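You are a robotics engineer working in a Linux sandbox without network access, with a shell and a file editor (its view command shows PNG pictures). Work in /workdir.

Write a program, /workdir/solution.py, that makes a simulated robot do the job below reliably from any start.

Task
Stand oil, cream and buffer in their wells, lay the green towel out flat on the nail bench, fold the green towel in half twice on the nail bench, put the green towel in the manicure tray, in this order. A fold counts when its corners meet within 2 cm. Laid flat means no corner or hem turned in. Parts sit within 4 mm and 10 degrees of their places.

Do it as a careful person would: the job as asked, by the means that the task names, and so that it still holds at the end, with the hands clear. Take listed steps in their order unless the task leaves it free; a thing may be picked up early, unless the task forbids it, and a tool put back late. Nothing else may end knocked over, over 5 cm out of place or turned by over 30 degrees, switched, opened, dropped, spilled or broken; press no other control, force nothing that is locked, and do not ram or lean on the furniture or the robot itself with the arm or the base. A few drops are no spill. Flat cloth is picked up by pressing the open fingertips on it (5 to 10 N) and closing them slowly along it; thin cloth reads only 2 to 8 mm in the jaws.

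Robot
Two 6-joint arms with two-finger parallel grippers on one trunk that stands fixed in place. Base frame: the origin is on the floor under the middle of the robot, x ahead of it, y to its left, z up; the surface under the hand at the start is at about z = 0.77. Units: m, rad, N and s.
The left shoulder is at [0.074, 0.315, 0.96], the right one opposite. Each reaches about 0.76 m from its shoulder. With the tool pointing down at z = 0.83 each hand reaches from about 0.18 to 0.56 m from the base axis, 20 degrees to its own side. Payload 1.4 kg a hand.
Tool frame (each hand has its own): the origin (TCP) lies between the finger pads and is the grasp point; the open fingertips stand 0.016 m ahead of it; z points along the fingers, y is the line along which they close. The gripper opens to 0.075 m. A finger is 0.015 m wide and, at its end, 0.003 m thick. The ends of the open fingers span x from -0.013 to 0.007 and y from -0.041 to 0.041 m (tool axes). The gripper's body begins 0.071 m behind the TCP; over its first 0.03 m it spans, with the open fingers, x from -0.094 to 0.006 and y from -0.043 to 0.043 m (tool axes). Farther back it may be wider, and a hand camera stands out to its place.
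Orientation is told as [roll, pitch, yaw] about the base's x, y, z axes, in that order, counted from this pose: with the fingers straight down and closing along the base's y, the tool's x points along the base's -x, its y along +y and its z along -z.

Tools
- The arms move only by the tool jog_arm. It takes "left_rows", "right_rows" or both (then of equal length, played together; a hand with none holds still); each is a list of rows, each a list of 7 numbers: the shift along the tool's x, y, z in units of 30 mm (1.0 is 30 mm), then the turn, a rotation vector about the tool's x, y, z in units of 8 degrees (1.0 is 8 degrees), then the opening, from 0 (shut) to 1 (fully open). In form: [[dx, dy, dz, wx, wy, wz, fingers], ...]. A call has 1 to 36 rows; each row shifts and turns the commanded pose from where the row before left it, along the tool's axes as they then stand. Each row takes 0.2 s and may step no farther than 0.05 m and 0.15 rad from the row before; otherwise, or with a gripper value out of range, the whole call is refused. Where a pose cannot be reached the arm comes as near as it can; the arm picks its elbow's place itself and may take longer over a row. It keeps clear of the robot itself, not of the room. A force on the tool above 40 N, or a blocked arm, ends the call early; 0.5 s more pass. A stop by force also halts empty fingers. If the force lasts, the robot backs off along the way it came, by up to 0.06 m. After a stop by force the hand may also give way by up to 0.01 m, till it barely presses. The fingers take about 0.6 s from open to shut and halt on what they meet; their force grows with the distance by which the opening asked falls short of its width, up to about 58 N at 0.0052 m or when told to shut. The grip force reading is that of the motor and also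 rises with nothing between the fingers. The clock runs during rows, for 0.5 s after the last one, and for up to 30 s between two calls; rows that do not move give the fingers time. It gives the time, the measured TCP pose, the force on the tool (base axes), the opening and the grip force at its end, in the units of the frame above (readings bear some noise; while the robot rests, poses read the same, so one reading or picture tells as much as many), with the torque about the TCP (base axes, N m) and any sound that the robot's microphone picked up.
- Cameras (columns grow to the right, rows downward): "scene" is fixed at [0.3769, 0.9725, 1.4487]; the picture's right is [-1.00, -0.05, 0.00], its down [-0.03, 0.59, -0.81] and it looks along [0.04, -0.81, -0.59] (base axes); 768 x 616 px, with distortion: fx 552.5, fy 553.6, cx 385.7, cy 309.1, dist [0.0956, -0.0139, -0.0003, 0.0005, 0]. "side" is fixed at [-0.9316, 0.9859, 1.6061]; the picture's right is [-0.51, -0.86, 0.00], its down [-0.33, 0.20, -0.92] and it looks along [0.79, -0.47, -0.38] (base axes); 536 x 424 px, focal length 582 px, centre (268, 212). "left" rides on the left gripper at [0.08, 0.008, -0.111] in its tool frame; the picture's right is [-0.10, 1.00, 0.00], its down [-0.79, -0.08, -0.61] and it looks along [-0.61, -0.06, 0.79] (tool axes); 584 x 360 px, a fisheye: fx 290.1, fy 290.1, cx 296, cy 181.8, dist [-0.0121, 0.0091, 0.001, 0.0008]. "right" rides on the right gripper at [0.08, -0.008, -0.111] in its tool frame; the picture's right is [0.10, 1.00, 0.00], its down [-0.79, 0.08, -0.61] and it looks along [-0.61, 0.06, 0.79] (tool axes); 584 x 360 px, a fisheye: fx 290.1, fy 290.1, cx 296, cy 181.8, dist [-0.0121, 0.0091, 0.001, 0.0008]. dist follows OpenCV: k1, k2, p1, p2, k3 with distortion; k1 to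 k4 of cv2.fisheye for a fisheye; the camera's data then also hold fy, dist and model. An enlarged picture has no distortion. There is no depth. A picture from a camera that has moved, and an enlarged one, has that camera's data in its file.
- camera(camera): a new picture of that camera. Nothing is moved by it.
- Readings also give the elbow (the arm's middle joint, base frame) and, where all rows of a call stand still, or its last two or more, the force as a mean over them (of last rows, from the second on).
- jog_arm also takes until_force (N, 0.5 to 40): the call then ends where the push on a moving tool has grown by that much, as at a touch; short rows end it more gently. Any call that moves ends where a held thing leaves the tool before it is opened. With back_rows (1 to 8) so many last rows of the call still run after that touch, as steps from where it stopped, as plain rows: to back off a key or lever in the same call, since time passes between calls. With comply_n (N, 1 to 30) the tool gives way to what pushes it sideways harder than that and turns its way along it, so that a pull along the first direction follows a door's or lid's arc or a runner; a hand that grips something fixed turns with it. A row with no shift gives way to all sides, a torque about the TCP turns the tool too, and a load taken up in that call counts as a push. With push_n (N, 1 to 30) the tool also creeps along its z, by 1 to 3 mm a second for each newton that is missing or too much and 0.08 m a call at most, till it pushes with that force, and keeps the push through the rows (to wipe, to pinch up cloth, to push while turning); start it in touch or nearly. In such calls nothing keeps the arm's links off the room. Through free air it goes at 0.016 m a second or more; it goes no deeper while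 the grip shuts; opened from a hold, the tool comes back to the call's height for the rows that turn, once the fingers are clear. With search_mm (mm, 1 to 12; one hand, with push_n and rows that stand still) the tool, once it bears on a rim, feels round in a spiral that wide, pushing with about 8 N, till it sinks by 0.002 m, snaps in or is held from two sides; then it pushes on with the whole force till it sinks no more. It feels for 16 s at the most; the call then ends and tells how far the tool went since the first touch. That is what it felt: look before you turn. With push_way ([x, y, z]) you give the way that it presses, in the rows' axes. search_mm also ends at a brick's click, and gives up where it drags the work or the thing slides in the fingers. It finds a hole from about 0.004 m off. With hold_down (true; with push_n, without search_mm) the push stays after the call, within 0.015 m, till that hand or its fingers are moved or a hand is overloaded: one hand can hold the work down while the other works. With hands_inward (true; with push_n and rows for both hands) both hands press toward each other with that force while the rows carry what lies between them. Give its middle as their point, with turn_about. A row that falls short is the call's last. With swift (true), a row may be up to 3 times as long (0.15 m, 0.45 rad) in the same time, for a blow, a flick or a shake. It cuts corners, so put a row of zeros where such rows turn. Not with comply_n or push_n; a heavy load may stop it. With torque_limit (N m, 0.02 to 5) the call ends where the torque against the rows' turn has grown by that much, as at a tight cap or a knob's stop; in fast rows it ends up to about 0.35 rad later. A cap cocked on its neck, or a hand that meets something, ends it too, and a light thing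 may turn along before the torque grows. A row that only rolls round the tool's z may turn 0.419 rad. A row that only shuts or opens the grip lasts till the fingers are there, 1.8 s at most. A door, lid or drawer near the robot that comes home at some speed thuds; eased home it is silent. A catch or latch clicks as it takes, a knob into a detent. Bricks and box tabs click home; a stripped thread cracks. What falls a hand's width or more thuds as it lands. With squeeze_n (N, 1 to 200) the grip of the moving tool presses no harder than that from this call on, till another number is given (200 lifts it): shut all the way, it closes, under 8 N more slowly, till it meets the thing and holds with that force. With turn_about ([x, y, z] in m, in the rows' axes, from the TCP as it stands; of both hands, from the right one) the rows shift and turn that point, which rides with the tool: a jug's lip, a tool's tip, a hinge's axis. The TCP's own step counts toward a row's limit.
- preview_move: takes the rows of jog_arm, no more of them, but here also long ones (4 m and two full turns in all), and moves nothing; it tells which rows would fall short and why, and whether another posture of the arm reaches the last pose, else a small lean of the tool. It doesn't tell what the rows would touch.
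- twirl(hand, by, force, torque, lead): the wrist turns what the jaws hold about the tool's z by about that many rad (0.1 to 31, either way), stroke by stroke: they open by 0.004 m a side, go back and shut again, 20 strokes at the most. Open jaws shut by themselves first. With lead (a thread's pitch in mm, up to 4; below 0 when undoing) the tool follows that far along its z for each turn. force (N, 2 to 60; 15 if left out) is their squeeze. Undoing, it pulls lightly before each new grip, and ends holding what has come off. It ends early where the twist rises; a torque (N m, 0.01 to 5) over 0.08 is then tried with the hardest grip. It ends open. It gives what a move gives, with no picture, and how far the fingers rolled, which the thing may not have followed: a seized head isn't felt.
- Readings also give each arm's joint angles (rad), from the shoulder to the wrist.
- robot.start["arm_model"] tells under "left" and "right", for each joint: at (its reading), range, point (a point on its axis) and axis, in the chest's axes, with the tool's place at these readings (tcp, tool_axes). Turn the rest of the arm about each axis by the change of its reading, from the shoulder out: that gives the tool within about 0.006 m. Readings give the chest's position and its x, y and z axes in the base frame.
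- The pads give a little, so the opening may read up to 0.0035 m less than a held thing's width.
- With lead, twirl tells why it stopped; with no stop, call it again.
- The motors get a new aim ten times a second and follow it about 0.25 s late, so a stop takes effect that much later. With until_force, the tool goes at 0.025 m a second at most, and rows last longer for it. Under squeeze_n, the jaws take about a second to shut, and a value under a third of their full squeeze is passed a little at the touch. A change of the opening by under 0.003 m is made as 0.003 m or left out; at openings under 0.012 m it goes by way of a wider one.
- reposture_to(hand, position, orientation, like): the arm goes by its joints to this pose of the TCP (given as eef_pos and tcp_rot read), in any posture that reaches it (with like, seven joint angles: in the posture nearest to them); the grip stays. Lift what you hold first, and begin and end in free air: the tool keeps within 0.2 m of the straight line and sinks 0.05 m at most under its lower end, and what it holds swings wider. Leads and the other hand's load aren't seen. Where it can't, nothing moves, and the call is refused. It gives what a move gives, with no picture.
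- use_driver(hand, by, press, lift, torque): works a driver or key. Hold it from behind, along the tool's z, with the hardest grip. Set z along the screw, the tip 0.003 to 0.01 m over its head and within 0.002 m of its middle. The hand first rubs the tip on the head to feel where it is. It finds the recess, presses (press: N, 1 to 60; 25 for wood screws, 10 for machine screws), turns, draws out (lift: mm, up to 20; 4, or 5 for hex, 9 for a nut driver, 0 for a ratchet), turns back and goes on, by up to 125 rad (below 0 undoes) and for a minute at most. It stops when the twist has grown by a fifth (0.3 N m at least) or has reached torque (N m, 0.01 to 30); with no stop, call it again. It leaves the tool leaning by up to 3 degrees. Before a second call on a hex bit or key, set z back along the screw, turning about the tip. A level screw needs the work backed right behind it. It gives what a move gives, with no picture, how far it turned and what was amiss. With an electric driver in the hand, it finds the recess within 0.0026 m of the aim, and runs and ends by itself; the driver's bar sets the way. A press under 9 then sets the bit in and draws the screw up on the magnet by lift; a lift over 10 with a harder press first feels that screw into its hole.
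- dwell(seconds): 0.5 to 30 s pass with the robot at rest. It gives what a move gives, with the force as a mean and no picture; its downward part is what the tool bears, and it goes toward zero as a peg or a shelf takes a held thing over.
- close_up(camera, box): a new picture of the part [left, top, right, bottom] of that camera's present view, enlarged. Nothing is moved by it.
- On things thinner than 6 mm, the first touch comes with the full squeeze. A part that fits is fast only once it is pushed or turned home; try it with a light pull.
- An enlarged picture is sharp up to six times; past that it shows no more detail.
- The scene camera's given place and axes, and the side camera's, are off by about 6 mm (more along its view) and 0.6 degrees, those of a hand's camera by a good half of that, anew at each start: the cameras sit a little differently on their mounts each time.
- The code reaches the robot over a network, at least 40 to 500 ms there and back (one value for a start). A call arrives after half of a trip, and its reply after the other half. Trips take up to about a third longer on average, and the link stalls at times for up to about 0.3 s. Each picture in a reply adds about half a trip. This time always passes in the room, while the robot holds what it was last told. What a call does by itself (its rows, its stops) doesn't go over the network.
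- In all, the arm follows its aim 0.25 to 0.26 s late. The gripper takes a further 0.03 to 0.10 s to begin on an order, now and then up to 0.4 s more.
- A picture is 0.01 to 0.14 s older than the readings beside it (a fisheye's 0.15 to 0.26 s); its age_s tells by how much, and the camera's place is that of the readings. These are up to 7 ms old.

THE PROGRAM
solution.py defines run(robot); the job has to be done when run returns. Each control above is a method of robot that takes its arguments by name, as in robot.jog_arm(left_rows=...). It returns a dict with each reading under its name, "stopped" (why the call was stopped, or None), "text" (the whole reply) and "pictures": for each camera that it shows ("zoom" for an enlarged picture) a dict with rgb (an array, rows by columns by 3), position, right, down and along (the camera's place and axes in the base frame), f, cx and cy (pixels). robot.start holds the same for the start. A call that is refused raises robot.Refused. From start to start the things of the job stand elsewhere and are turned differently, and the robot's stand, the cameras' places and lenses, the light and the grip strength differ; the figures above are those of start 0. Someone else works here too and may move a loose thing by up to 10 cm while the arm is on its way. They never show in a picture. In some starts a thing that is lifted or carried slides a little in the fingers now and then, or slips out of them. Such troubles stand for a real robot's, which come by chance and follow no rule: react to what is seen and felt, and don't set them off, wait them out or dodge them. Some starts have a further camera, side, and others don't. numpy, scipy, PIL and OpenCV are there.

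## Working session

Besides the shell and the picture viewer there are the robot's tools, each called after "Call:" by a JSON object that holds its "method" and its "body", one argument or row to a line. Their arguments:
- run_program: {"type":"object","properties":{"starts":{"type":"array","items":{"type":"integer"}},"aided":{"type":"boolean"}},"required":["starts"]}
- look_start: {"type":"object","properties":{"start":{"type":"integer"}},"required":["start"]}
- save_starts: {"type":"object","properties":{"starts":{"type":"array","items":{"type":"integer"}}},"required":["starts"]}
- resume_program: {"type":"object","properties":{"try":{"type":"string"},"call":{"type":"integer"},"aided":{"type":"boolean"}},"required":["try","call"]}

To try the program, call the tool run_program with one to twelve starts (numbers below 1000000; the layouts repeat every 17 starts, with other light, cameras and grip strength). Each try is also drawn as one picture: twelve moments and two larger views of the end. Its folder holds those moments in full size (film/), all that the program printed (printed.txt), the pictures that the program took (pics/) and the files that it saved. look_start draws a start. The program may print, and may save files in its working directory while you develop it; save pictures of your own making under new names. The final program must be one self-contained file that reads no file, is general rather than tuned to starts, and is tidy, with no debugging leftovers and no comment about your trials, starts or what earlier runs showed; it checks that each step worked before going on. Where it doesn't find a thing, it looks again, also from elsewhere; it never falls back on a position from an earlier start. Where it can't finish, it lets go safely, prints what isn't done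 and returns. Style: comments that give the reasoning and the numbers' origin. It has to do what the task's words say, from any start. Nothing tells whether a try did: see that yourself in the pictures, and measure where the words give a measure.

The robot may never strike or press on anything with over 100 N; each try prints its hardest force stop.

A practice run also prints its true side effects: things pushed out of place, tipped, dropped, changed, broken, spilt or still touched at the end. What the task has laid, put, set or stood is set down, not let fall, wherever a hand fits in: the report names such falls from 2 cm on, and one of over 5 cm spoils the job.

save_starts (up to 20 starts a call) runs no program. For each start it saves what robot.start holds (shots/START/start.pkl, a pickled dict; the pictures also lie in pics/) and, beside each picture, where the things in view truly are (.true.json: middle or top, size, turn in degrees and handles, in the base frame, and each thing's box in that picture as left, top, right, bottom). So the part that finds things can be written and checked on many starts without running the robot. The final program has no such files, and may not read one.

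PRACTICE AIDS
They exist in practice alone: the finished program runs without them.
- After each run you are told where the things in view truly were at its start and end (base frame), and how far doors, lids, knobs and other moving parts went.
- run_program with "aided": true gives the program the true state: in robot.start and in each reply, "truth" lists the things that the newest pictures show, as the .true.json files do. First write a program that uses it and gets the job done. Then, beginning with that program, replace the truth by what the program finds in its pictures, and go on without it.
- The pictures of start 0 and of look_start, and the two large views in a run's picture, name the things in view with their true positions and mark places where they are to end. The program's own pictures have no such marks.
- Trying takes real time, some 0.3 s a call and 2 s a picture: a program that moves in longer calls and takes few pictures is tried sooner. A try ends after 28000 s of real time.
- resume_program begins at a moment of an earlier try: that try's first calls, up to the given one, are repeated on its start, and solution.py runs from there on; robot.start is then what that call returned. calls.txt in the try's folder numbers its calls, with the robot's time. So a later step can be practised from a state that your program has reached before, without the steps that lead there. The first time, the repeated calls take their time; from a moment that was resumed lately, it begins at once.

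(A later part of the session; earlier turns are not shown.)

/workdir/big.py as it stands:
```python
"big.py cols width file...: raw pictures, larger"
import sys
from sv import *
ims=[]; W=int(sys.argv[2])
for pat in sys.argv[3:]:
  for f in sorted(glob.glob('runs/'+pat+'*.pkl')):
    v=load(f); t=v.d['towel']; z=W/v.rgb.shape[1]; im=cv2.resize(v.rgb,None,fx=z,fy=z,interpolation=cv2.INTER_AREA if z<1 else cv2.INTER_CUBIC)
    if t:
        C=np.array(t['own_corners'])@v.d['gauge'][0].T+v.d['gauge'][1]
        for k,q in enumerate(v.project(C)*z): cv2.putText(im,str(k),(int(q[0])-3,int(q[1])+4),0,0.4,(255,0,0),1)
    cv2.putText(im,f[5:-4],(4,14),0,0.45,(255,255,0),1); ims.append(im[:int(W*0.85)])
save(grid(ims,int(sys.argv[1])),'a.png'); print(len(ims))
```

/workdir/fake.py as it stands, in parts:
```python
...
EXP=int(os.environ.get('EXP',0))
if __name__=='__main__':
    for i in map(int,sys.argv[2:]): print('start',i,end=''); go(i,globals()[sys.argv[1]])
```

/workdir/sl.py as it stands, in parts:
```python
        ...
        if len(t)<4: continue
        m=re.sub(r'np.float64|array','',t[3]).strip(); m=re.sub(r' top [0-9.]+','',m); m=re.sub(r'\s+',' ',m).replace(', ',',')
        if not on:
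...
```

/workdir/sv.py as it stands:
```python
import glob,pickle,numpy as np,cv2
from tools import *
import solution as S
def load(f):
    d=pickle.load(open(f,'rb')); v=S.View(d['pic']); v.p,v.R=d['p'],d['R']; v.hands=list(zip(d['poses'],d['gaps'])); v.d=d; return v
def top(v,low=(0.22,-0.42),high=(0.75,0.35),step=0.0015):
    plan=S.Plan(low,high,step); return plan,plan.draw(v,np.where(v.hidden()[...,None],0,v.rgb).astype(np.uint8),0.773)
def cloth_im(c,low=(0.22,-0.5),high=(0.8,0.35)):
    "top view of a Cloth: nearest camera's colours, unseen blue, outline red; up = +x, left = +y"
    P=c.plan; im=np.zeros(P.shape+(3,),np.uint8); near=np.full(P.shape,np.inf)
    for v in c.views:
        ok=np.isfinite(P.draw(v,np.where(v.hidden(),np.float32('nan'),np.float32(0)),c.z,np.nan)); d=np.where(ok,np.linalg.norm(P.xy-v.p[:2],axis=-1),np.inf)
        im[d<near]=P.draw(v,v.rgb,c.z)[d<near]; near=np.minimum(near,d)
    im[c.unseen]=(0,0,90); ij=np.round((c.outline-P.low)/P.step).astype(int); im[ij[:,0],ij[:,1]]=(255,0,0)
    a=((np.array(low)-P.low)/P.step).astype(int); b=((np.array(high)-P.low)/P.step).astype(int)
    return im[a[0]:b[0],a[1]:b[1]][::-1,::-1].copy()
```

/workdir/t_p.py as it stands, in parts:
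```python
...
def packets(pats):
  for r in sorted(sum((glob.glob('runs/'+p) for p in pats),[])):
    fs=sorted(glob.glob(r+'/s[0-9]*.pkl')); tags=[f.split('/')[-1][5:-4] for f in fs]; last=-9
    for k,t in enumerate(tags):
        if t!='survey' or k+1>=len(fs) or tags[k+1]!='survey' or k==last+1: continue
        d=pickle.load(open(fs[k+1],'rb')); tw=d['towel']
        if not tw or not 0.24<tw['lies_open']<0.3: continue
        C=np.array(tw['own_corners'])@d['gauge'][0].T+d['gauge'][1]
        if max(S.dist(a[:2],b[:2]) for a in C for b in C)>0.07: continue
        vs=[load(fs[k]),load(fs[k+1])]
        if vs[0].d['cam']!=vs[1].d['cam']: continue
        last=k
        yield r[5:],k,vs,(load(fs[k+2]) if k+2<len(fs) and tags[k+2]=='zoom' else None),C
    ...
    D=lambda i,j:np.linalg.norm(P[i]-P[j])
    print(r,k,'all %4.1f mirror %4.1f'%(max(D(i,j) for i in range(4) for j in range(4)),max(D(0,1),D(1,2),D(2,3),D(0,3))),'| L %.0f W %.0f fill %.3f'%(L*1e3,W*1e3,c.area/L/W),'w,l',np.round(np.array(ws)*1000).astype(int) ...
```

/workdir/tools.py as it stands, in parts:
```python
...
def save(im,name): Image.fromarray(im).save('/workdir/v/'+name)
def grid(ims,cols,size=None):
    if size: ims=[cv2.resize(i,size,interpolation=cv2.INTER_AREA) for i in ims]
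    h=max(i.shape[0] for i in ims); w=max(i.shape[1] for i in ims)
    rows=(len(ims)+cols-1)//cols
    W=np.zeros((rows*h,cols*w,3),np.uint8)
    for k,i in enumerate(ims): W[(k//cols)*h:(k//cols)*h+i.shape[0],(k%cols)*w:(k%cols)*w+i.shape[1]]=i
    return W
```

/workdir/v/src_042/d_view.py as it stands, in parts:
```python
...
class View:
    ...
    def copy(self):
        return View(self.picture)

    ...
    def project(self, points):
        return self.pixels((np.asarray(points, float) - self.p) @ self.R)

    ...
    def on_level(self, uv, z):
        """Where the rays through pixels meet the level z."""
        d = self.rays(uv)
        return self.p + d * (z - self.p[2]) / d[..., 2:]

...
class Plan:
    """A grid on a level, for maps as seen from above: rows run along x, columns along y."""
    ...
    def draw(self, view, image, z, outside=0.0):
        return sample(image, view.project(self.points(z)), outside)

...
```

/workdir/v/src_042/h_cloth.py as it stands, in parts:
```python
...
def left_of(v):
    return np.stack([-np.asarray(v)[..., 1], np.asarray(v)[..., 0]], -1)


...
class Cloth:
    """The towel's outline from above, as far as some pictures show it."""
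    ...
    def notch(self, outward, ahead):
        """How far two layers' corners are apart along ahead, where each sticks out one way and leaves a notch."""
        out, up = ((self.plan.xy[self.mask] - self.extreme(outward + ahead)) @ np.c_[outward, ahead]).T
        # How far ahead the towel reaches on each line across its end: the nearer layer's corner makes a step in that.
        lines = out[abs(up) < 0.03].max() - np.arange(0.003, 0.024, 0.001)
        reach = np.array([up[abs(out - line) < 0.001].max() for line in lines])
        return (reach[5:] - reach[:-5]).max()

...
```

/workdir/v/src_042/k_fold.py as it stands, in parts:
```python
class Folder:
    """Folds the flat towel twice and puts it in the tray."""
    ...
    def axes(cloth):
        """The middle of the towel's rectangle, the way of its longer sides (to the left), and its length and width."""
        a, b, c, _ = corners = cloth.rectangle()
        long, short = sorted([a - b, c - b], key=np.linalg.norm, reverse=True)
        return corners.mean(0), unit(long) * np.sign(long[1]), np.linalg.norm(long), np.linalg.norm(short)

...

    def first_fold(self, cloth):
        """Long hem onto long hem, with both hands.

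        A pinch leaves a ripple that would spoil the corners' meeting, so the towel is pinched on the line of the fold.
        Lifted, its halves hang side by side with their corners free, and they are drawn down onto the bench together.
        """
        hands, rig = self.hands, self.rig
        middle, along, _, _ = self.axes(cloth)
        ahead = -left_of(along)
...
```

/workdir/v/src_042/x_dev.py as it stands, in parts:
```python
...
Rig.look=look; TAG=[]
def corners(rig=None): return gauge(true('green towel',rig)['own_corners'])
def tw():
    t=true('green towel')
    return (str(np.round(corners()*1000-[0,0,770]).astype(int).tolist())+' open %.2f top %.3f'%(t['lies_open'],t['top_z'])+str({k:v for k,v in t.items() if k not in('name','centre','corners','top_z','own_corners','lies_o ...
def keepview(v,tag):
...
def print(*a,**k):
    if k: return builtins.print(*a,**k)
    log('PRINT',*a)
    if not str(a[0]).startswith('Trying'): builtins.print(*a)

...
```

View /workdir/v/a.png

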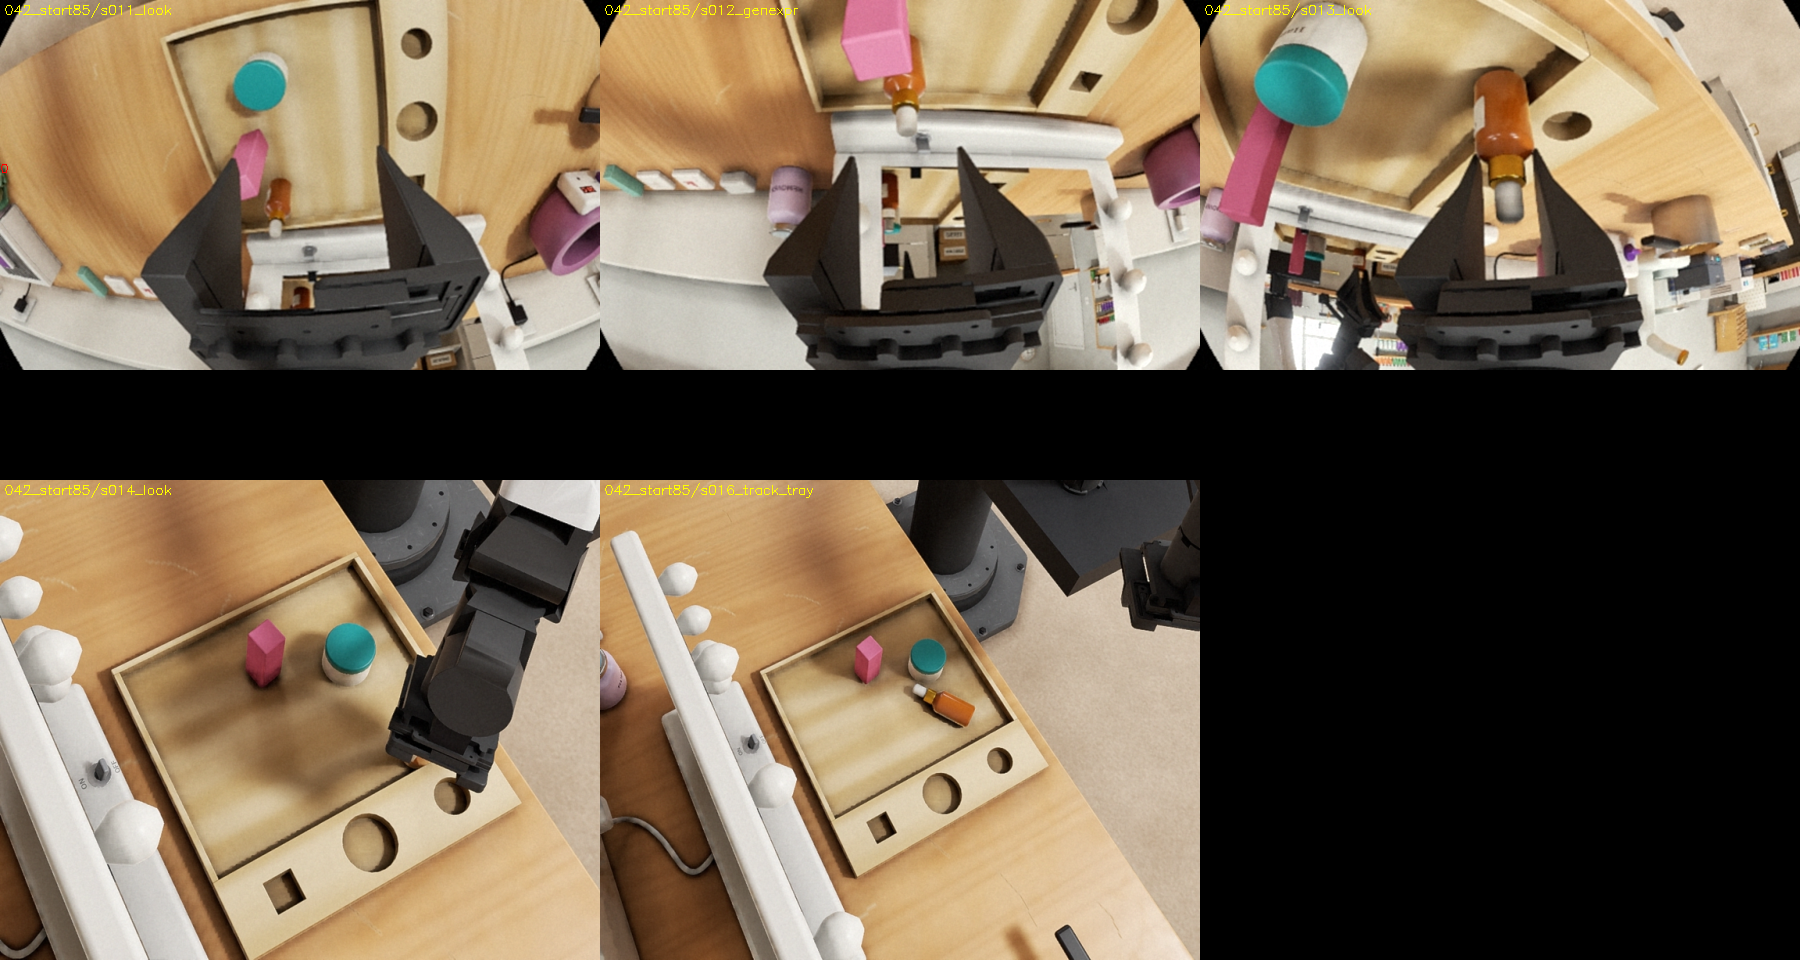

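```bash
cd /workdir; for r in 038_start51 038_start52 038_start57 038_start61 038_start64 040_start52 041_start68 041_start83 042_start89 042_start90 042_start92 042_start93 042_start97 042_start99; do echo "== $r"; grep -E " start \[| press right| shut right| mid | goal | down [0-9]|folded (once|twice)| notch" runs/$r/log.txt | sed 's/np.float64//g' | grep -B1 -A7 " start \[" | tail -9 | cut -c13-210 | sed 's/  */ /g'; done
```

```text
== 038_start51
#285 folded once [426.6 154.8] fill 0.85 pairs 03:[-1, 13, -8] 12:[-16, 6, 0] [[455, 75, 3], [444, -340, 3], [460, -347, 3], [456, 62, 11]] open 0.50 top 0.792
#288 start [460.8 73.3] [ 1.3 -413.7 -419.8 -11.8] [ -5.9 -12.8 3.2 -5. ] lean 14
#293 press right [-1.5 0.5 1.2] [2.6 2.6 9.2] lean 14 yaw -1 open 70
#294 shut right [ 1.9 -12.1 4.9] 8.3 
#296 mid 6.1 held [44.2 62. ] [[440, -136, 80], [450, -318, 3], [464, -324, 3], [445, -154, 116]] open 0.33 top 0.886
#297 goal [ 461.8 -327.4] [191. 8.9 3.8 173. ] [-24.6 -11.9 2.1 -19.7]
#299 down 6.1 [ 0.6 -2.1 16.5] [[451, -269, 35], [449, -320, 3], [464, -325, 4], [455, -307, 48]] open 0.27 top 0.822
#306 folded twice [206. 141.] fill 0.97 pairs 01:[11, 7, 27] 02:[-4, 12, 25] 03:[4, 11, 11] 12:[-15, 5, -2] 13:[-7, 4, -16] 23:[8, -1, -14] [[460, -316, 30], [449, -322, 3], [464, -328, 5], [456, -3
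#325 folded twice [221.8 159.5] fill 0.95 pairs 01:[27, 32, -1] 02:[11, 30, -2] 03:[14, 21, -3] 12:[-16, -2, -1] 13:[-12, -11, -2] 23:[4, -9, -1] [[557, 335, 29], [530, 303, 30], [546, 305, 31], [54
== 038_start52
#249 folded once [423.1 146.9] fill 0.91 pairs 03:[4, -10, 9] 12:[10, -10, 0] [[451, -348, 15], [483, 62, 3], [473, 72, 3], [447, -338, 6]] open 0.51 top 0.791
#252 start [489.1 74.2] [-424.1 -12.9 -3.6 -414.4] [-10.4 -4.8 -15.4 -15. ] lean 14
#257 press right [ 2.4 -0.7 0.5] [ 7.6 5.8 11.2] lean 15 yaw -3 open 70
#258 shut right [ 4. -18.1 3.3] 8.6 
#260 mid 8.1 held [43.7 60.8] [[454, -328, 15], [457, -153, 86], [447, -158, 77], [450, -320, 6]] open 0.30 top 0.876
#261 goal [ 461.5 -333.7] [ 4.9 179.7 174.1 12.6] [ -8. -16.2 -25.9 -12.5]
#263 down 7.7 [-0.1 0.1 17.1] [[452, -334, 15], [453, -287, 40], [444, -279, 26], [448, -325, 6]] open 0.25 top 0.826
#270 folded twice [215.9 150.3] fill 0.92 pairs 01:[-5, 2, -12] 02:[0, -14, -11] 03:[4, -8, 8] 12:[5, -16, 1] 13:[9, -10, 20] 23:[4, 6, 19] [[451, -336, 12], [456, -338, 24], [451, -322, 23], [447, 
#289 folded twice [219.5 163.5] fill 0.91 pairs 01:[-12, -8, -10] 02:[-7, -22, -10] 03:[4, -4, 7] 12:[5, -14, 0] 13:[16, 4, 17] 23:[11, 18, 17] [[563, 265, 18], [575, 273, 28], [570, 287, 28], [559,
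== 038_start57
#308 folded once [418.5 155.5] fill 0.88 pairs 03:[-8, 1, 5] 12:[9, 1, 9] [[451, 71, 8], [452, -345, 12], [443, -346, 3], [459, 70, 3]] open 0.50 top 0.787
#311 start [459.4 74.9] [ -4.3 -420.3 -421.3 -5.3] [ -8.8 -2.9 -11.9 -0.8] lean 14
#315 press right [ 0.5 -0.2 2.6] [1.1 1. 8.2] lean 15 yaw -0 open 70
#316 shut right [ 4.7 -22.1 3.2] 8.3 
#318 mid 7.9 held [42.1 62.8] [[440, -161, 85], [455, -334, 12], [445, -336, 3], [445, -165, 81]] open 0.32 top 0.871
#319 goal [ 463.4 -338.9] [177.3 4.3 2.3 173.3] [-25.4 -8.4 -18.4 -20.4]
#320 down 7.4 [ 0.9 -1.1 15.2] [[451, -301, 32], [450, -345, 13], [441, -346, 3], [455, -296, 25]] open 0.27 top 0.811
#327 folded twice [212.8 158.7] fill 0.94 pairs 01:[6, -3, 17] 02:[15, -2, 22] 03:[-6, -20, -5] 12:[9, 1, 5] 13:[-12, -17, -22] 23:[-21, -18, -27] [[454, -351, 25], [448, -348, 8], [439, -349, 3], [
#346 folded twice [220.4 167.6] fill 0.94 pairs 01:[9, 2, 16] 02:[14, 8, 22] 03:[-6, -22, -5] 12:[5, 6, 6] 13:[-15, -24, -21] 23:[-20, -30, -27] [[501, 211, 31], [492, 209, 15], [487, 203, 9], [507,
== 038_start61
#327 folded once [426.5 147. ] fill 0.90 pairs 03:[9, -13, 3] 12:[26, -12, -4] [[561, -349, 6], [571, 64, 3], [544, 76, 7], [552, -336, 3]] open 0.52 top 0.790
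#330 start [568.3 73.9] [-422.6 -9.5 1.5 -410. ] [ 7.3 2.5 -24. -2.2] lean 29
#334 press right [ 0.5 -2. 7.2] [ 4.3 5.5 10.2] lean 30 yaw -2 open 70
#335 shut right [ 10.4 -14.3 9.3] 7.8 
#337 mid 7.5 held [43.7 63.5] [[566, -330, 6], [556, -149, 83], [531, -157, 77], [557, -318, 3]] open 0.31 top 0.870
#338 goal [ 561.8 -336.8] [ 7.3 187.8 178.7 18.9] [ 3.9 -11.5 -37.1 -5.6]
#340 down 7.5 [ 1.2 0.3 18. ] [[566, -335, 8], [564, -290, 38], [538, -291, 28], [557, -323, 3]] open 0.26 top 0.826
#347 folded twice [215.5 147.2] fill 0.94 pairs 01:[-1, 4, -14] 02:[27, -10, -14] 03:[9, -12, 5] 12:[28, -14, 0] 13:[10, -16, 19] 23:[-18, -2, 19] [[561, -338, 8], [562, -342, 22], [534, -328, 22], 
#366 folded twice [226.1 149.3] fill 0.94 pairs 01:[1, 3, -17] 02:[23, -20, -12] 03:[8, -5, 5] 12:[22, -23, 5] 13:[7, -8, 22] 23:[-15, 15, 17] [[601, 178, 14], [600, 175, 31], [578, 197, 26], [593, 
== 038_start64
#412 folded once [427. 150.] fill 0.86 pairs 03:[-7, -11, 4] 12:[-7, -9, 6] [[500, -356, 7], [509, 59, 9], [516, 68, 3], [507, -345, 3]] open 0.51 top 0.792
#415 start [514.8 63.8] [-420. -5.1 4.3 -408.7] [ 6.5 -5.1 1.5 12.9] lean 20
#418 press right [ 0.9 -0.6 3.4] [ 5.5 7.1 10.8] lean 20 yaw -3 open 70
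#419 shut right [ 4. -19.1 4.7] 8.5 
#421 mid 8.3 held [44.2 61.4] [[503, -346, 8], [489, -159, 92], [493, -155, 70], [511, -336, 3]] open 0.31 top 0.878
#422 goal [ 503.6 -350.3] [ 4.3 190.3 194.5 14.6] [ -1.1 -24.3 -20.5 6.4]
#424 down 8.1 [ 2. 0.4 18.1] [[501, -351, 8], [496, -304, 43], [498, -283, 33], [510, -341, 3]] open 0.26 top 0.829
#431 folded twice [213.9 145.3] fill 0.96 pairs 01:[2, 5, -11] 02:[-9, -3, -12] 03:[-8, -9, 5] 12:[-11, -8, -1] 13:[-10, -14, 16] 23:[1, -6, 17] [[500, -354, 8], [498, -359, 19], [509, -351, 20], [5
#450 folded twice [226.9 146. ] fill 0.95 pairs 01:[9, -7, -12] 02:[-2, -24, -11] 03:[-7, 0, 7] 12:[-11, -17, 1] 13:[-16, 7, 19] 23:[-5, 24, 18] [[548, 271, 16], [539, 278, 28], [550, 295, 27], [555
== 040_start52
#255 notch [(14.2), (2.5)]
#258 start [491.9 72.5] [-430.2 -19.4 -4.6 -414.2] [-10.4 -3.5 -16.1 -2. ] lean 14
#263 press right [2.9 0.9 0.8] [ 6.3 7.1 11.4] lean 15 yaw -6 open 70
#264 shut right [ 0.1 -18.8 4.3] 6.3 
#266 mid 6.3 held [45.3 57.5] [[444, -333, 15], [445, -168, 118], [434, -164, 80], [451, -324, 7]] open 0.33 top 0.888
#267 goal [ 451.6 -339. ] [ 4.8 169.1 172. 14.5] [ -8.3 -23.8 -35.1 -2.2]
#268 down 6.1 [ 1.4 -2.8 16.6] [[442, -337, 14], [442, -327, 50], [436, -298, 26], [449, -329, 7]] open 0.27 top 0.820
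#275 folded twice [214.9 144.5] fill 0.95 pairs 01:[0, 5, -13] 02:[2, -6, -15] 03:[-7, -8, 4] 12:[2, -11, -2] 13:[-7, -13, 17] 23:[-9, -2, 19] [[441, -340, 10], [441, -345, 23], [439, -334, 25], [44
#298 folded twice [219.4 150.8] fill 0.93 pairs 01:[-2, 8, -12] 02:[-2, -6, -13] 03:[-3, -5, 5] 12:[0, -14, -1] 13:[-1, -13, 17] 23:[-1, 1, 18] [[563, 264, 16], [565, 256, 28], [565, 270, 29], [566,
== 041_start68
#455 notch [(1.6), (1.4)]
#458 start [452.2 71.8] [ 4.9 -409.1 -413.1 2.9] [-5.3 6.5 -3.5 5.7] lean 14
#462 press right [2.8 3.4 4.6] [2.9 1. 6.9] lean 15 yaw -1 open 70
#463 shut right [ 2.9 -13.6 4. ] 8.2 
#465 mid 8.2 held [40.3 58.8] [[438, -148, 83], [455, -318, 7], [445, -323, 3], [448, -147, 74]] open 0.31 top 0.872
#466 goal [ 461.3 -327.7] [179.2 9.2 4.2 180.2] [-26.3 -6.8 -16.8 -16.3]
#468 down 7.5 [ 0.6 -0.3 17.1] [[452, -286, 36], [453, -322, 9], [443, -326, 3], [461, -276, 34]] open 0.26 top 0.821
#475 folded twice [222.1 154.5] fill 0.91 pairs 01:[2, -22, 7] 02:[13, -18, 11] 03:[-14, -30, -11] 12:[11, 4, 4] 13:[-15, -8, -18] 23:[-26, -11, -22] [[453, -346, 14], [452, -324, 7], [440, -328, 3]
#495 folded twice [217.1 154.7] fill 0.89 pairs 01:[18, 0, 3] 02:[17, 9, 6] 03:[20, -14, -5] 12:[-1, 9, 3] 13:[2, -14, -8] 23:[3, -23, -11] [[566, 443, 15], [548, 444, 12], [549, 435, 9], [546, 458,
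== 041_start83
#365 notch [(7.8), (2.7)]
#368 start [431.4 66.5] [ -10.4 -419.5 -414.1 -1.6] [-3.5 6.2 -5.2 -8. ] lean 14
#372 press right [-0.7 -1.6 4. ] [-0.5 -0.8 10.1] lean 15 yaw -3 open 70
#373 shut right [ 2. -19.6 5.4] 8.9 
#375 mid 8.4 held [45.9 62.3] [[412, -165, 86], [418, -340, 5], [407, -335, 3], [406, -167, 76]] open 0.31 top 0.874
#376 goal [ 410.6 -345.7] [180.7 6.3 10.6 178.4] [ -8.2 6.9 -4.4 -14.1]
#378 down 7.9 [ 1. 2.5 20.4] [[411, -305, 32], [416, -349, 6], [405, -343, 3], [404, -295, 22]] open 0.26 top 0.839
#385 folded twice [213.6 144.4] fill 0.95 pairs 01:[-8, -2, 19] 02:[2, -9, 22] 03:[1, -10, -7] 12:[10, -7, 3] 13:[9, -8, -26] 23:[-1, -1, -29] [[404, -355, 25], [412, -353, 6], [402, -346, 3], [403,
#403 folded twice [216. 147.2] fill 0.94 pairs 01:[-6, -4, 12] 02:[4, -12, 17] 03:[0, -10, -8] 12:[10, -8, 5] 13:[6, -6, -20] 23:[-4, 2, -25] [[445, 132, 26], [451, 136, 14], [441, 144, 9], [445, 1
== 042_start89
#388 notch [(2.0), (1.0)]
#391 start [485.3 56.3] [ -2.9 -415.8 -417.5 -7.4] [-13.5 -31.8 -3.5 -7.1] lean 14
#395 press right [2.1 0.3 4.7] [ 6.1 6.5 10.8] lean 15 yaw -5 open 70
#396 shut right [ 6.4 -16.7 6.7] 7.5 
#398 mid 7.5 held [45.2 58.8] [[444, -178, 73], [421, -343, 3], [449, -347, 3], [450, -171, 83]] open 0.32 top 0.870
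#399 goal [ 451.6 -350.5] [170.8 4.6 2.9 178.3] [-23. -31.4 -3.2 -17.6]
#401 down 7.1 [ 2.2 -1.4 16.4] [[439, -308, 19], [417, -352, 3], [446, -357, 3], [442, -315, 35]] open 0.26 top 0.833
#408 folded twice [218.7 148.4] fill 0.94 pairs 01:[21, 5, 22] 02:[-8, 11, 22] 03:[-1, 20, 6] 12:[-29, 6, 0] 13:[-22, 15, -16] 23:[7, 9, -16] [[436, -348, 25], [415, -353, 3], [444, -359, 3], [437, 
#408 notch 2.0 1.2
== 042_start90
#449 notch [(12.3), (4.3)]
#452 start [491.8 68.8] [-416.2 -12.1 -5.7 -411.9] [ 3. -4. -16.4 -12.2] lean 14
#456 press right [-2.3 -1.3 7.4] [ 6.1 6.7 10.7] lean 15 yaw -3 open 70
#457 shut right [ 1.6 -18. 8.5] 8.6 
#459 mid 7.2 held [47.4 62.2] [[476, -340, 4], [467, -154, 86], [440, -156, 63], [462, -335, 3]] open 0.31 top 0.872
#460 goal [ 471.8 -345.5] [ 5.6 190.9 187.7 9.9] [ 4.1 -14.6 -41.5 -10.1]
#462 down 7.0 [ 1.4 -0.4 20.2] [[476, -348, 6], [466, -311, 41], [439, -291, 21], [462, -343, 3]] open 0.25 top 0.833
#469 folded twice [220. 146.] fill 0.92 pairs 01:[18, 21, -15] 02:[24, -58, -28] 03:[14, -5, 3] 12:[6, -79, -13] 13:[-4, -26, 18] 23:[-10, 53, 31] [[474, -348, 6], [456, -369, 21], [450, -290, 34], 
#469 notch 1.0 26.2
== 042_start92
#500 notch [(6.4), (-0.3)]
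#503 start [483.9 70.9] [ -1.8 -413.5 -422.1 -16.8] [-2.4 -7.4 1.1 -1.7] lean 14
#507 press right [1.3 0.7 0. ] [1.3 1.7 8.4] lean 15 yaw -3 open 70
#508 shut right [ 3.4 -17.9 1.9] 9.0 
#510 mid 8.1 held [43.3 60.5] [[463, -164, 77], [461, -328, 3], [466, -337, 11], [452, -164, 128]] open 0.31 top 0.898
#511 goal [ 466.2 -339.5] [175.2 11.3 2.6 174.7] [-11. -5.5 -0. -22. ]
#513 down 7.7 [ 1.3 -0.6 17.6] [[461, -298, 26], [459, -336, 4], [464, -344, 14], [449, -331, 56]] open 0.25 top 0.826
#520 folded twice [215.1 149.1] fill 0.94 pairs 01:[1, -9, 24] 02:[-4, -1, 19] 03:[7, 11, 10] 12:[-5, 8, -5] 13:[6, 20, -14] 23:[11, 12, -9] [[461, -345, 27], [460, -336, 3], [465, -344, 8], [454, -
#520 notch 8.4 8.7
== 042_start93
#239 notch [(9.5), (1.1)]
#242 start [490.2 68.3] [ -9. -420.8 -411.1 -1.7] [ 6.3 18.1 14.1 -1.5] lean 14
#246 press right [-3.7 -3.4 2.5] [ 4.9 4.7 12. ] lean 14 yaw -5 open 69
#247 shut right [ -0.1 -10.3 2.6] 8.3 
#249 mid 7.6 held [51.1 62.4] [[474, -154, 81], [475, -333, 8], [472, -325, 3], [467, -154, 58]] open 0.31 top 0.876
#250 goal [ 466.4 -332.7] [178.3 0. 7.7 177.6] [ -7.8 8.5 4.7 -14.8]
#252 down 7.2 [ 1.5 -0.1 17.7] [[477, -289, 36], [473, -339, 9], [470, -330, 3], [471, -266, 26]] open 0.26 top 0.824
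#259 folded twice [216.5 143.2] fill 0.95 pairs 01:[3, -7, 8] 02:[6, -16, 13] 03:[7, -9, -6] 12:[3, -9, 5] 13:[4, -2, -14] 23:[1, 7, -19] [[474, -348, 16], [471, -341, 8], [468, -332, 3], [467, -339
#259 notch 1.0 0.7
== 042_start97
#291 notch [(6.2), (1.2)]
#294 start [525.2 63.3] [ 1.4 -409.4 -407.4 5.2] [ 2.2 19.2 5. -1.1] lean 23
#298 press right [2.9 2.3 3.9] [-2. 0.1 6. ] lean 24 yaw -4 open 70
#299 shut right [ 7.3 -13.3 4.6] 9.0 
#301 mid 8.8 held [43.5 57.6] [[513, -157, 81], [515, -330, 5], [501, -326, 3], [509, -160, 75]] open 0.30 top 0.872
#302 goal [ 507. -337.3] [179.8 7.4 10.4 176.6] [ -6.5 7.6 -6.6 -10.3]
#304 down 8.0 [ 2.4 0.3 18.9] [[514, -294, 30], [516, -340, 6], [502, -336, 3], [509, -288, 24]] open 0.26 top 0.826
#311 folded twice [212.1 141.4] fill 0.95 pairs 01:[-1, -7, 16] 02:[11, -12, 19] 03:[1, -18, -9] 12:[12, -5, 3] 13:[2, -11, -25] 23:[-10, -6, -28] [[511, -349, 22], [512, -342, 6], [500, -337, 3], [
#311 notch 5.5 2.1
== 042_start99
#379 notch [(4.6), (1.4)]
#382 start [476.3 74.1] [ -0.5 -414.4 -409.7 5.3] [-0.9 10.4 -0.8 -8.1] lean 14
#387 press right [-0.1 0.2 0. ] [5.4 5.2 9.5] lean 15 yaw -2 open 70
#388 shut right [ 4.2 -10.3 -0. ] 8.8 
#390 mid 7.7 held [44.4 61.3] [[463, -155, 86], [475, -324, 3], [464, -319, 3], [457, -150, 62]] open 0.31 top 0.875
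#391 goal [ 473.1 -331.8] [176.1 7.5 12.2 180.9] [-16.5 1.6 -9.6 -22.6]
#393 down 7.0 [ 0.7 -0.3 16.2] [[470, -296, 33], [472, -331, 4], [462, -325, 3], [462, -267, 26]] open 0.25 top 0.825
#400 folded twice [215.7 146.9] fill 0.93 pairs 01:[-2, -19, 12] 02:[8, -25, 13] 03:[7, -8, -6] 12:[10, -6, 1] 13:[9, 11, -18] 23:[-1, 17, -19] [[470, -351, 16], [472, -332, 4], [462, -326, 3], [463
#400 notch -0.2 0.3
```

```bash
cd /workdir; ls runs/042_start88/*.pkl | tail -10; python3 big.py 3 600 042_start88/s02[0-5]; grep -n "cream" runs/042_start88/printed.txt | head
```

```text
runs/042_start88/s015_look.pkl
runs/042_start88/s017_track_tray.pkl
runs/042_start88/s018_look.pkl
runs/042_start88/s019_genexpr.pkl
runs/042_start88/s020_track_tray.pkl
runs/042_start88/s021_look.pkl
runs/042_start88/s022_track_tray.pkl
runs/042_start88/s023_look.pkl
runs/042_start88/s024_track_tray.pkl
runs/042_start88/s025_look.pkl
6
1:Stopped: the cream is nowhere to be seen standing
2:Not done: oil, cream and buffer stood in their wells; the towel laid out flat; the towel folded twice; the towel put in the tray
```

View /workdir/v/a.png

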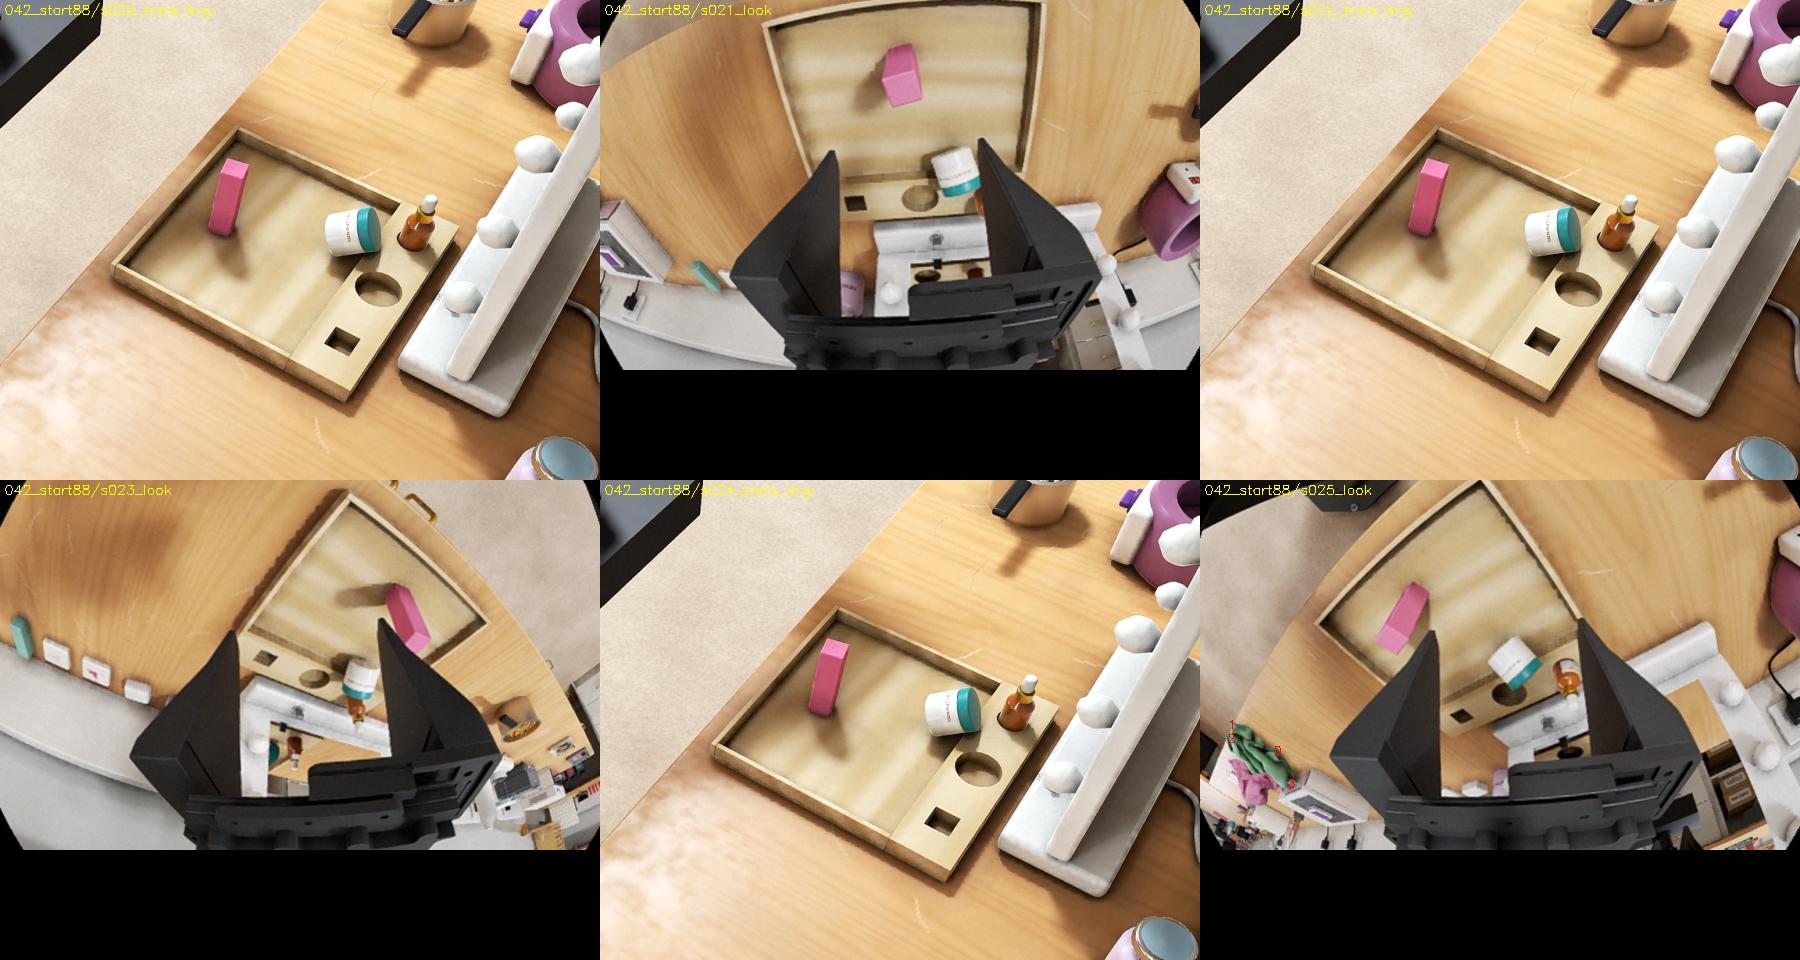

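```bash
cd /workdir; cat an7.py; cat > t_strip.py <<'E'
from sv import *
import sys
def strips(pats):
  for r in sorted(sum((glob.glob('runs/'+p) for p in pats),[])):
    fs=sorted(glob.glob(r+'/s[0-9]*.pkl')); tags=[f.split('/')[-1][5:-4] for f in fs]; last=-9
    for k,t in enumerate(tags):
        if t!='survey' or k+1>=len(fs) or tags[k+1]!='survey' or k==last+1 or tags[k-1] not in ('first_fold',): continue
        d=pickle.load(open(fs[k+1],'rb')); tw=d['towel']
        if not tw or not 0.44<tw['lies_open']<0.58: continue
        C=np.array(tw['own_corners'])@d['gauge'][0].T+d['gauge'][1]
        d0=pickle.load(open(fs[k-1],'rb')); C0=np.array(d0['towel']['own_corners'])@d['gauge'][0].T+d['gauge'][1]
        vs=[load(fs[k]),load(fs[k+1])]; last=k
        yield r[5:],k,vs,C,C0,fs
if __name__=='__main__':
  ims=[]
  for r,k,vs,C,C0,fs in strips(['038_*','04[0-2]_*']):
    c=S.Cloth(vs,S.CLOTH_Z+0.003); mid,along,L,W=S.Folder.axes(c); ah=-S.left_of(along)
    own=(c.outline-mid)@np.c_[along,ah]
    row=[]
    for side,v in zip((1,-1),vs):
        idx=np.argsort(C0[:,1]*side)[2:]; b,t=idx[np.argsort(C0[idx,0])]
        e=(C[t,:2]-C[b,:2])@ah; s=(C[t,:2]-C[b,:2])@along
        ws=[]
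        for a0,a1 in ((0.165,0.195),(0.12,0.16),(0.05,0.11)):
            q=(own[:,0]*side>a0)&(own[:,0]*side<a1); ws.append(np.median(own[q&(own[:,1]>0),1])-np.median(own[q&(own[:,1]<0),1]))
        print(r,k,'LR'[side<0],'e %4.0f s %4.0f zt %3.0f zb %3.0f'%(e*1e3,s*1e3,C[t,2]*1e3-770,C[b,2]*1e3-770),'w',np.round(np.array(ws)*1e3).astype(int),'L %.0f'%(L*1e3),'notch %.0f'%(1e3*c.notch(side*along,ah)))
        m=(C[t]+C[b])/2; P=S.Plan(m[:2]-[0.11,0.07+0.03*side],m[:2]+[0.04,0.07-0.03*side],0.0007); im=P.draw(v,v.rgb,0.776).copy()
        for i,col in ((t,(255,0,0)),(b,(0,0,255))):
            q=(v.on_level(v.project(C[i]),0.776)[:2]-P.low)/P.step; cv2.circle(im,(int(q[1]),int(q[0])),2,col,-1)
        im=im[::-1,::-1].copy()[:214,:200]; cv2.putText(im,'%s %s e%.0f'%(r[1:3]+r[9:],'LR'[side<0],e*1e3),(2,12),0,0.45,(0,0,0),1); ims.append(im)
  save(grid(ims,8),'a.png')
E
python3 t_strip.py
```

```text
import glob,re,json,numpy as np
def vec(s): return np.array([float(x) for x in re.findall(r'-?\d+\.?\d*',s)])
for d in sorted(glob.glob('runs/03[7-8]_*')+glob.glob('runs/04*')):
    L=[l.split(None,3)[3] if len(l.split(None,3))>3 else '' for l in open(d+'/log.txt')]
    sh=(1.5,3.5) if d[5:8]>='040' else (0,0)
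    for i,l in enumerate(L):
        if not l.startswith('folded once'): continue
        j=max(k for k in range(i) if L[k].startswith('centre left'))
        tr=[vec(m)[0] for m in L[j-2:j+4] if m.startswith('true')]
        wd=[vec(m)[1] for m in L[j-2:j+4] if m.startswith('true')]
        pr=[vec(m.split(']')[0]) for m in L[j:i] if m.startswith('press')]; sv=[vec(m.split(']')[0]) for m in L[j:i] if m.startswith('shut')]
        ln=[m.split('lean')[1].split()[0] for m in L[j:i] if m.startswith('press')]
        gp=[vec(m.split(']')[1])[0] for m in L[j:i] if m.startswith('shut')]
        C=lambda m:np.array(json.loads(re.search(r'\[\[.*?\]\]',m).group(0)))
        T=C([m for m in L[j:i] if m.startswith('took')][0]); H=C([m for m in L[j:i] if m.startswith('hangs')][0]); F=C(l)
        for s,(nm,sg) in enumerate((('L',1),('R',-1))):
            ix=np.argsort(T[:,1]*sg)[2:]; far,near=ix[np.argsort(-T[ix,0])]
            print(d[5:],nm,'lean',ln[s].rjust(2),'true %5.1f w %3.0f press %5.1f shut %5.1f z %4.1f gap %.1f | d_press %5.1f d_shut %5.1f | dz %4d | e %4d along %4d'%(tr[s],wd[s],pr[s][0],sv[s][0],pr[s][2],gp[s],sh[s]+pr[s][0]-tr[s],sh[s]+sv[s][0]-tr[s],H[far,2]-H[near,2],F[far,0]-F[near,0],F[far,1]-F[near,1]))
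038_start51 61 L e    1 s  -13 zt  11 zb   3 w [131 140 132] L 427 notch 5
038_start51 61 R e   16 s   -6 zt   3 zb   3 w [126 129 131] L 427 notch 1
038_start52 58 L e   11 s   -9 zt   3 zb   3 w [133 132 131] L 423 notch 9
038_start52 58 R e    5 s  -10 zt  15 zb   6 w [134 133 134] L 423 notch 1
038_start57 72 L e   -8 s    1 zt   8 zb   3 w [135 135 134] L 418 notch 2
038_start57 72 R e    9 s    1 zt  12 zb   3 w [136 137 136] L 418 notch -0
038_start61 71 L e   26 s  -12 zt   3 zb   7 w [140 135 130] L 427 notch 20
038_start61 71 R e    9 s  -13 zt   6 zb   3 w [131 132 131] L 427 notch 1
038_start64 72 L e   -7 s   -9 zt   9 zb   3 w [132 132 130] L 427 notch 2
038_start64 72 R e   -7 s  -11 zt   7 zb   3 w [128 130 129] L 427 notch 3
040_start52 6 L e   13 s  -15 zt   6 zb   4 w [136 134 129] L 427 notch 14
040_start52 6 R e   -8 s  -16 zt  13 zb   7 w [134 134 135] L 427 notch 2
041_start68 61 L e   18 s  -12 zt   3 zb   3 w [134 134 128] L 433 notch 18
041_start68 61 R e   -1 s  -14 zt   6 zb   3 w [130 128 140] L 433 notch 1
041_start68 98 L e  -11 s    2 zt   9 zb   3 w [132 134 133] L 421 notch 2
041_start68 98 R e   10 s    4 zt   7 zb   3 w [129 132 141] L 421 notch 1
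041_start77 90 L e    3 s  -16 zt   8 zb   3 w [138 139 138] L 426 notch 8
041_start77 90 R e  -27 s  -14 zt  12 zb   3 w [139 136 134] L 426 notch 19
041_start79 79 L e   14 s  -19 zt  13 zb   3 w [139 136 133] L 431 notch 20
041_start79 79 R e   -8 s  -17 zt   6 zb   3 w [133 133 135] L 431 notch 4
041_start83 80 L e    5 s   -9 zt   7 zb   3 w [137 136 132] L 423 notch 8
041_start83 80 R e   11 s   -5 zt   5 zb   3 w [132 134 136] L 423 notch 3
041_start84 95 L e   13 s  -18 zt   9 zb   3 w [120 132 134] L 437 notch 12
041_start84 95 R e  -32 s  -16 zt   7 zb   3 w [143 140 134] L 437 notch 25
042_start101 84 L e   13 s  -11 zt   6 zb   3 w [134 132 132] L 425 notch 17
042_start101 84 R e    3 s  -12 zt   5 zb   3 w [132 131 134] L 425 notch 3
042_start89 99 L e    7 s   -4 zt   6 zb   3 w [135 134 128] L 419 notch 2
042_start89 99 R e   28 s   -1 zt   3 zb   3 w [145 141 136] L 419 notch 1
042_start90 72 L e   17 s  -18 zt   6 zb   3 w [132 129 130] L 430 notch 17
042_start90 72 R e    3 s  -18 zt   7 zb   3 w [134 133 131] L 430 notch 1
042_start90 107 L e   12 s   -6 zt   3 zb   4 w [131 130 131] L 424 notch 12
042_start90 107 R e   15 s   -4 zt   4 zb   3 w [130 132 134] L 424 notch 4
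042_start92 84 L e    1 s  -15 zt  12 zb   3 w [136 135 133] L 425 notch 6
042_start92 84 R e    9 s   -8 zt  10 zb   3 w [134 134 135] L 425 notch -0
042_start93 57 L e    8 s   -7 zt   6 zb   3 w [135 134 131] L 423 notch 10
042_start93 57 R e    4 s  -10 zt   8 zb   3 w [136 137 135] L 423 notch 1
042_start97 63 L e    3 s   -4 zt   8 zb   3 w [136 135 133] L 427 notch 6
042_start97 63 R e   14 s   -2 zt   5 zb   3 w [129 133 133] L 427 notch 1
042_start99 97 L e    7 s   -6 zt   7 zb   3 w [134 135 139] L 428 notch 5
042_start99 97 R e   11 s   -5 zt   3 zb   3 w [130 132 138] L 428 notch 1
```

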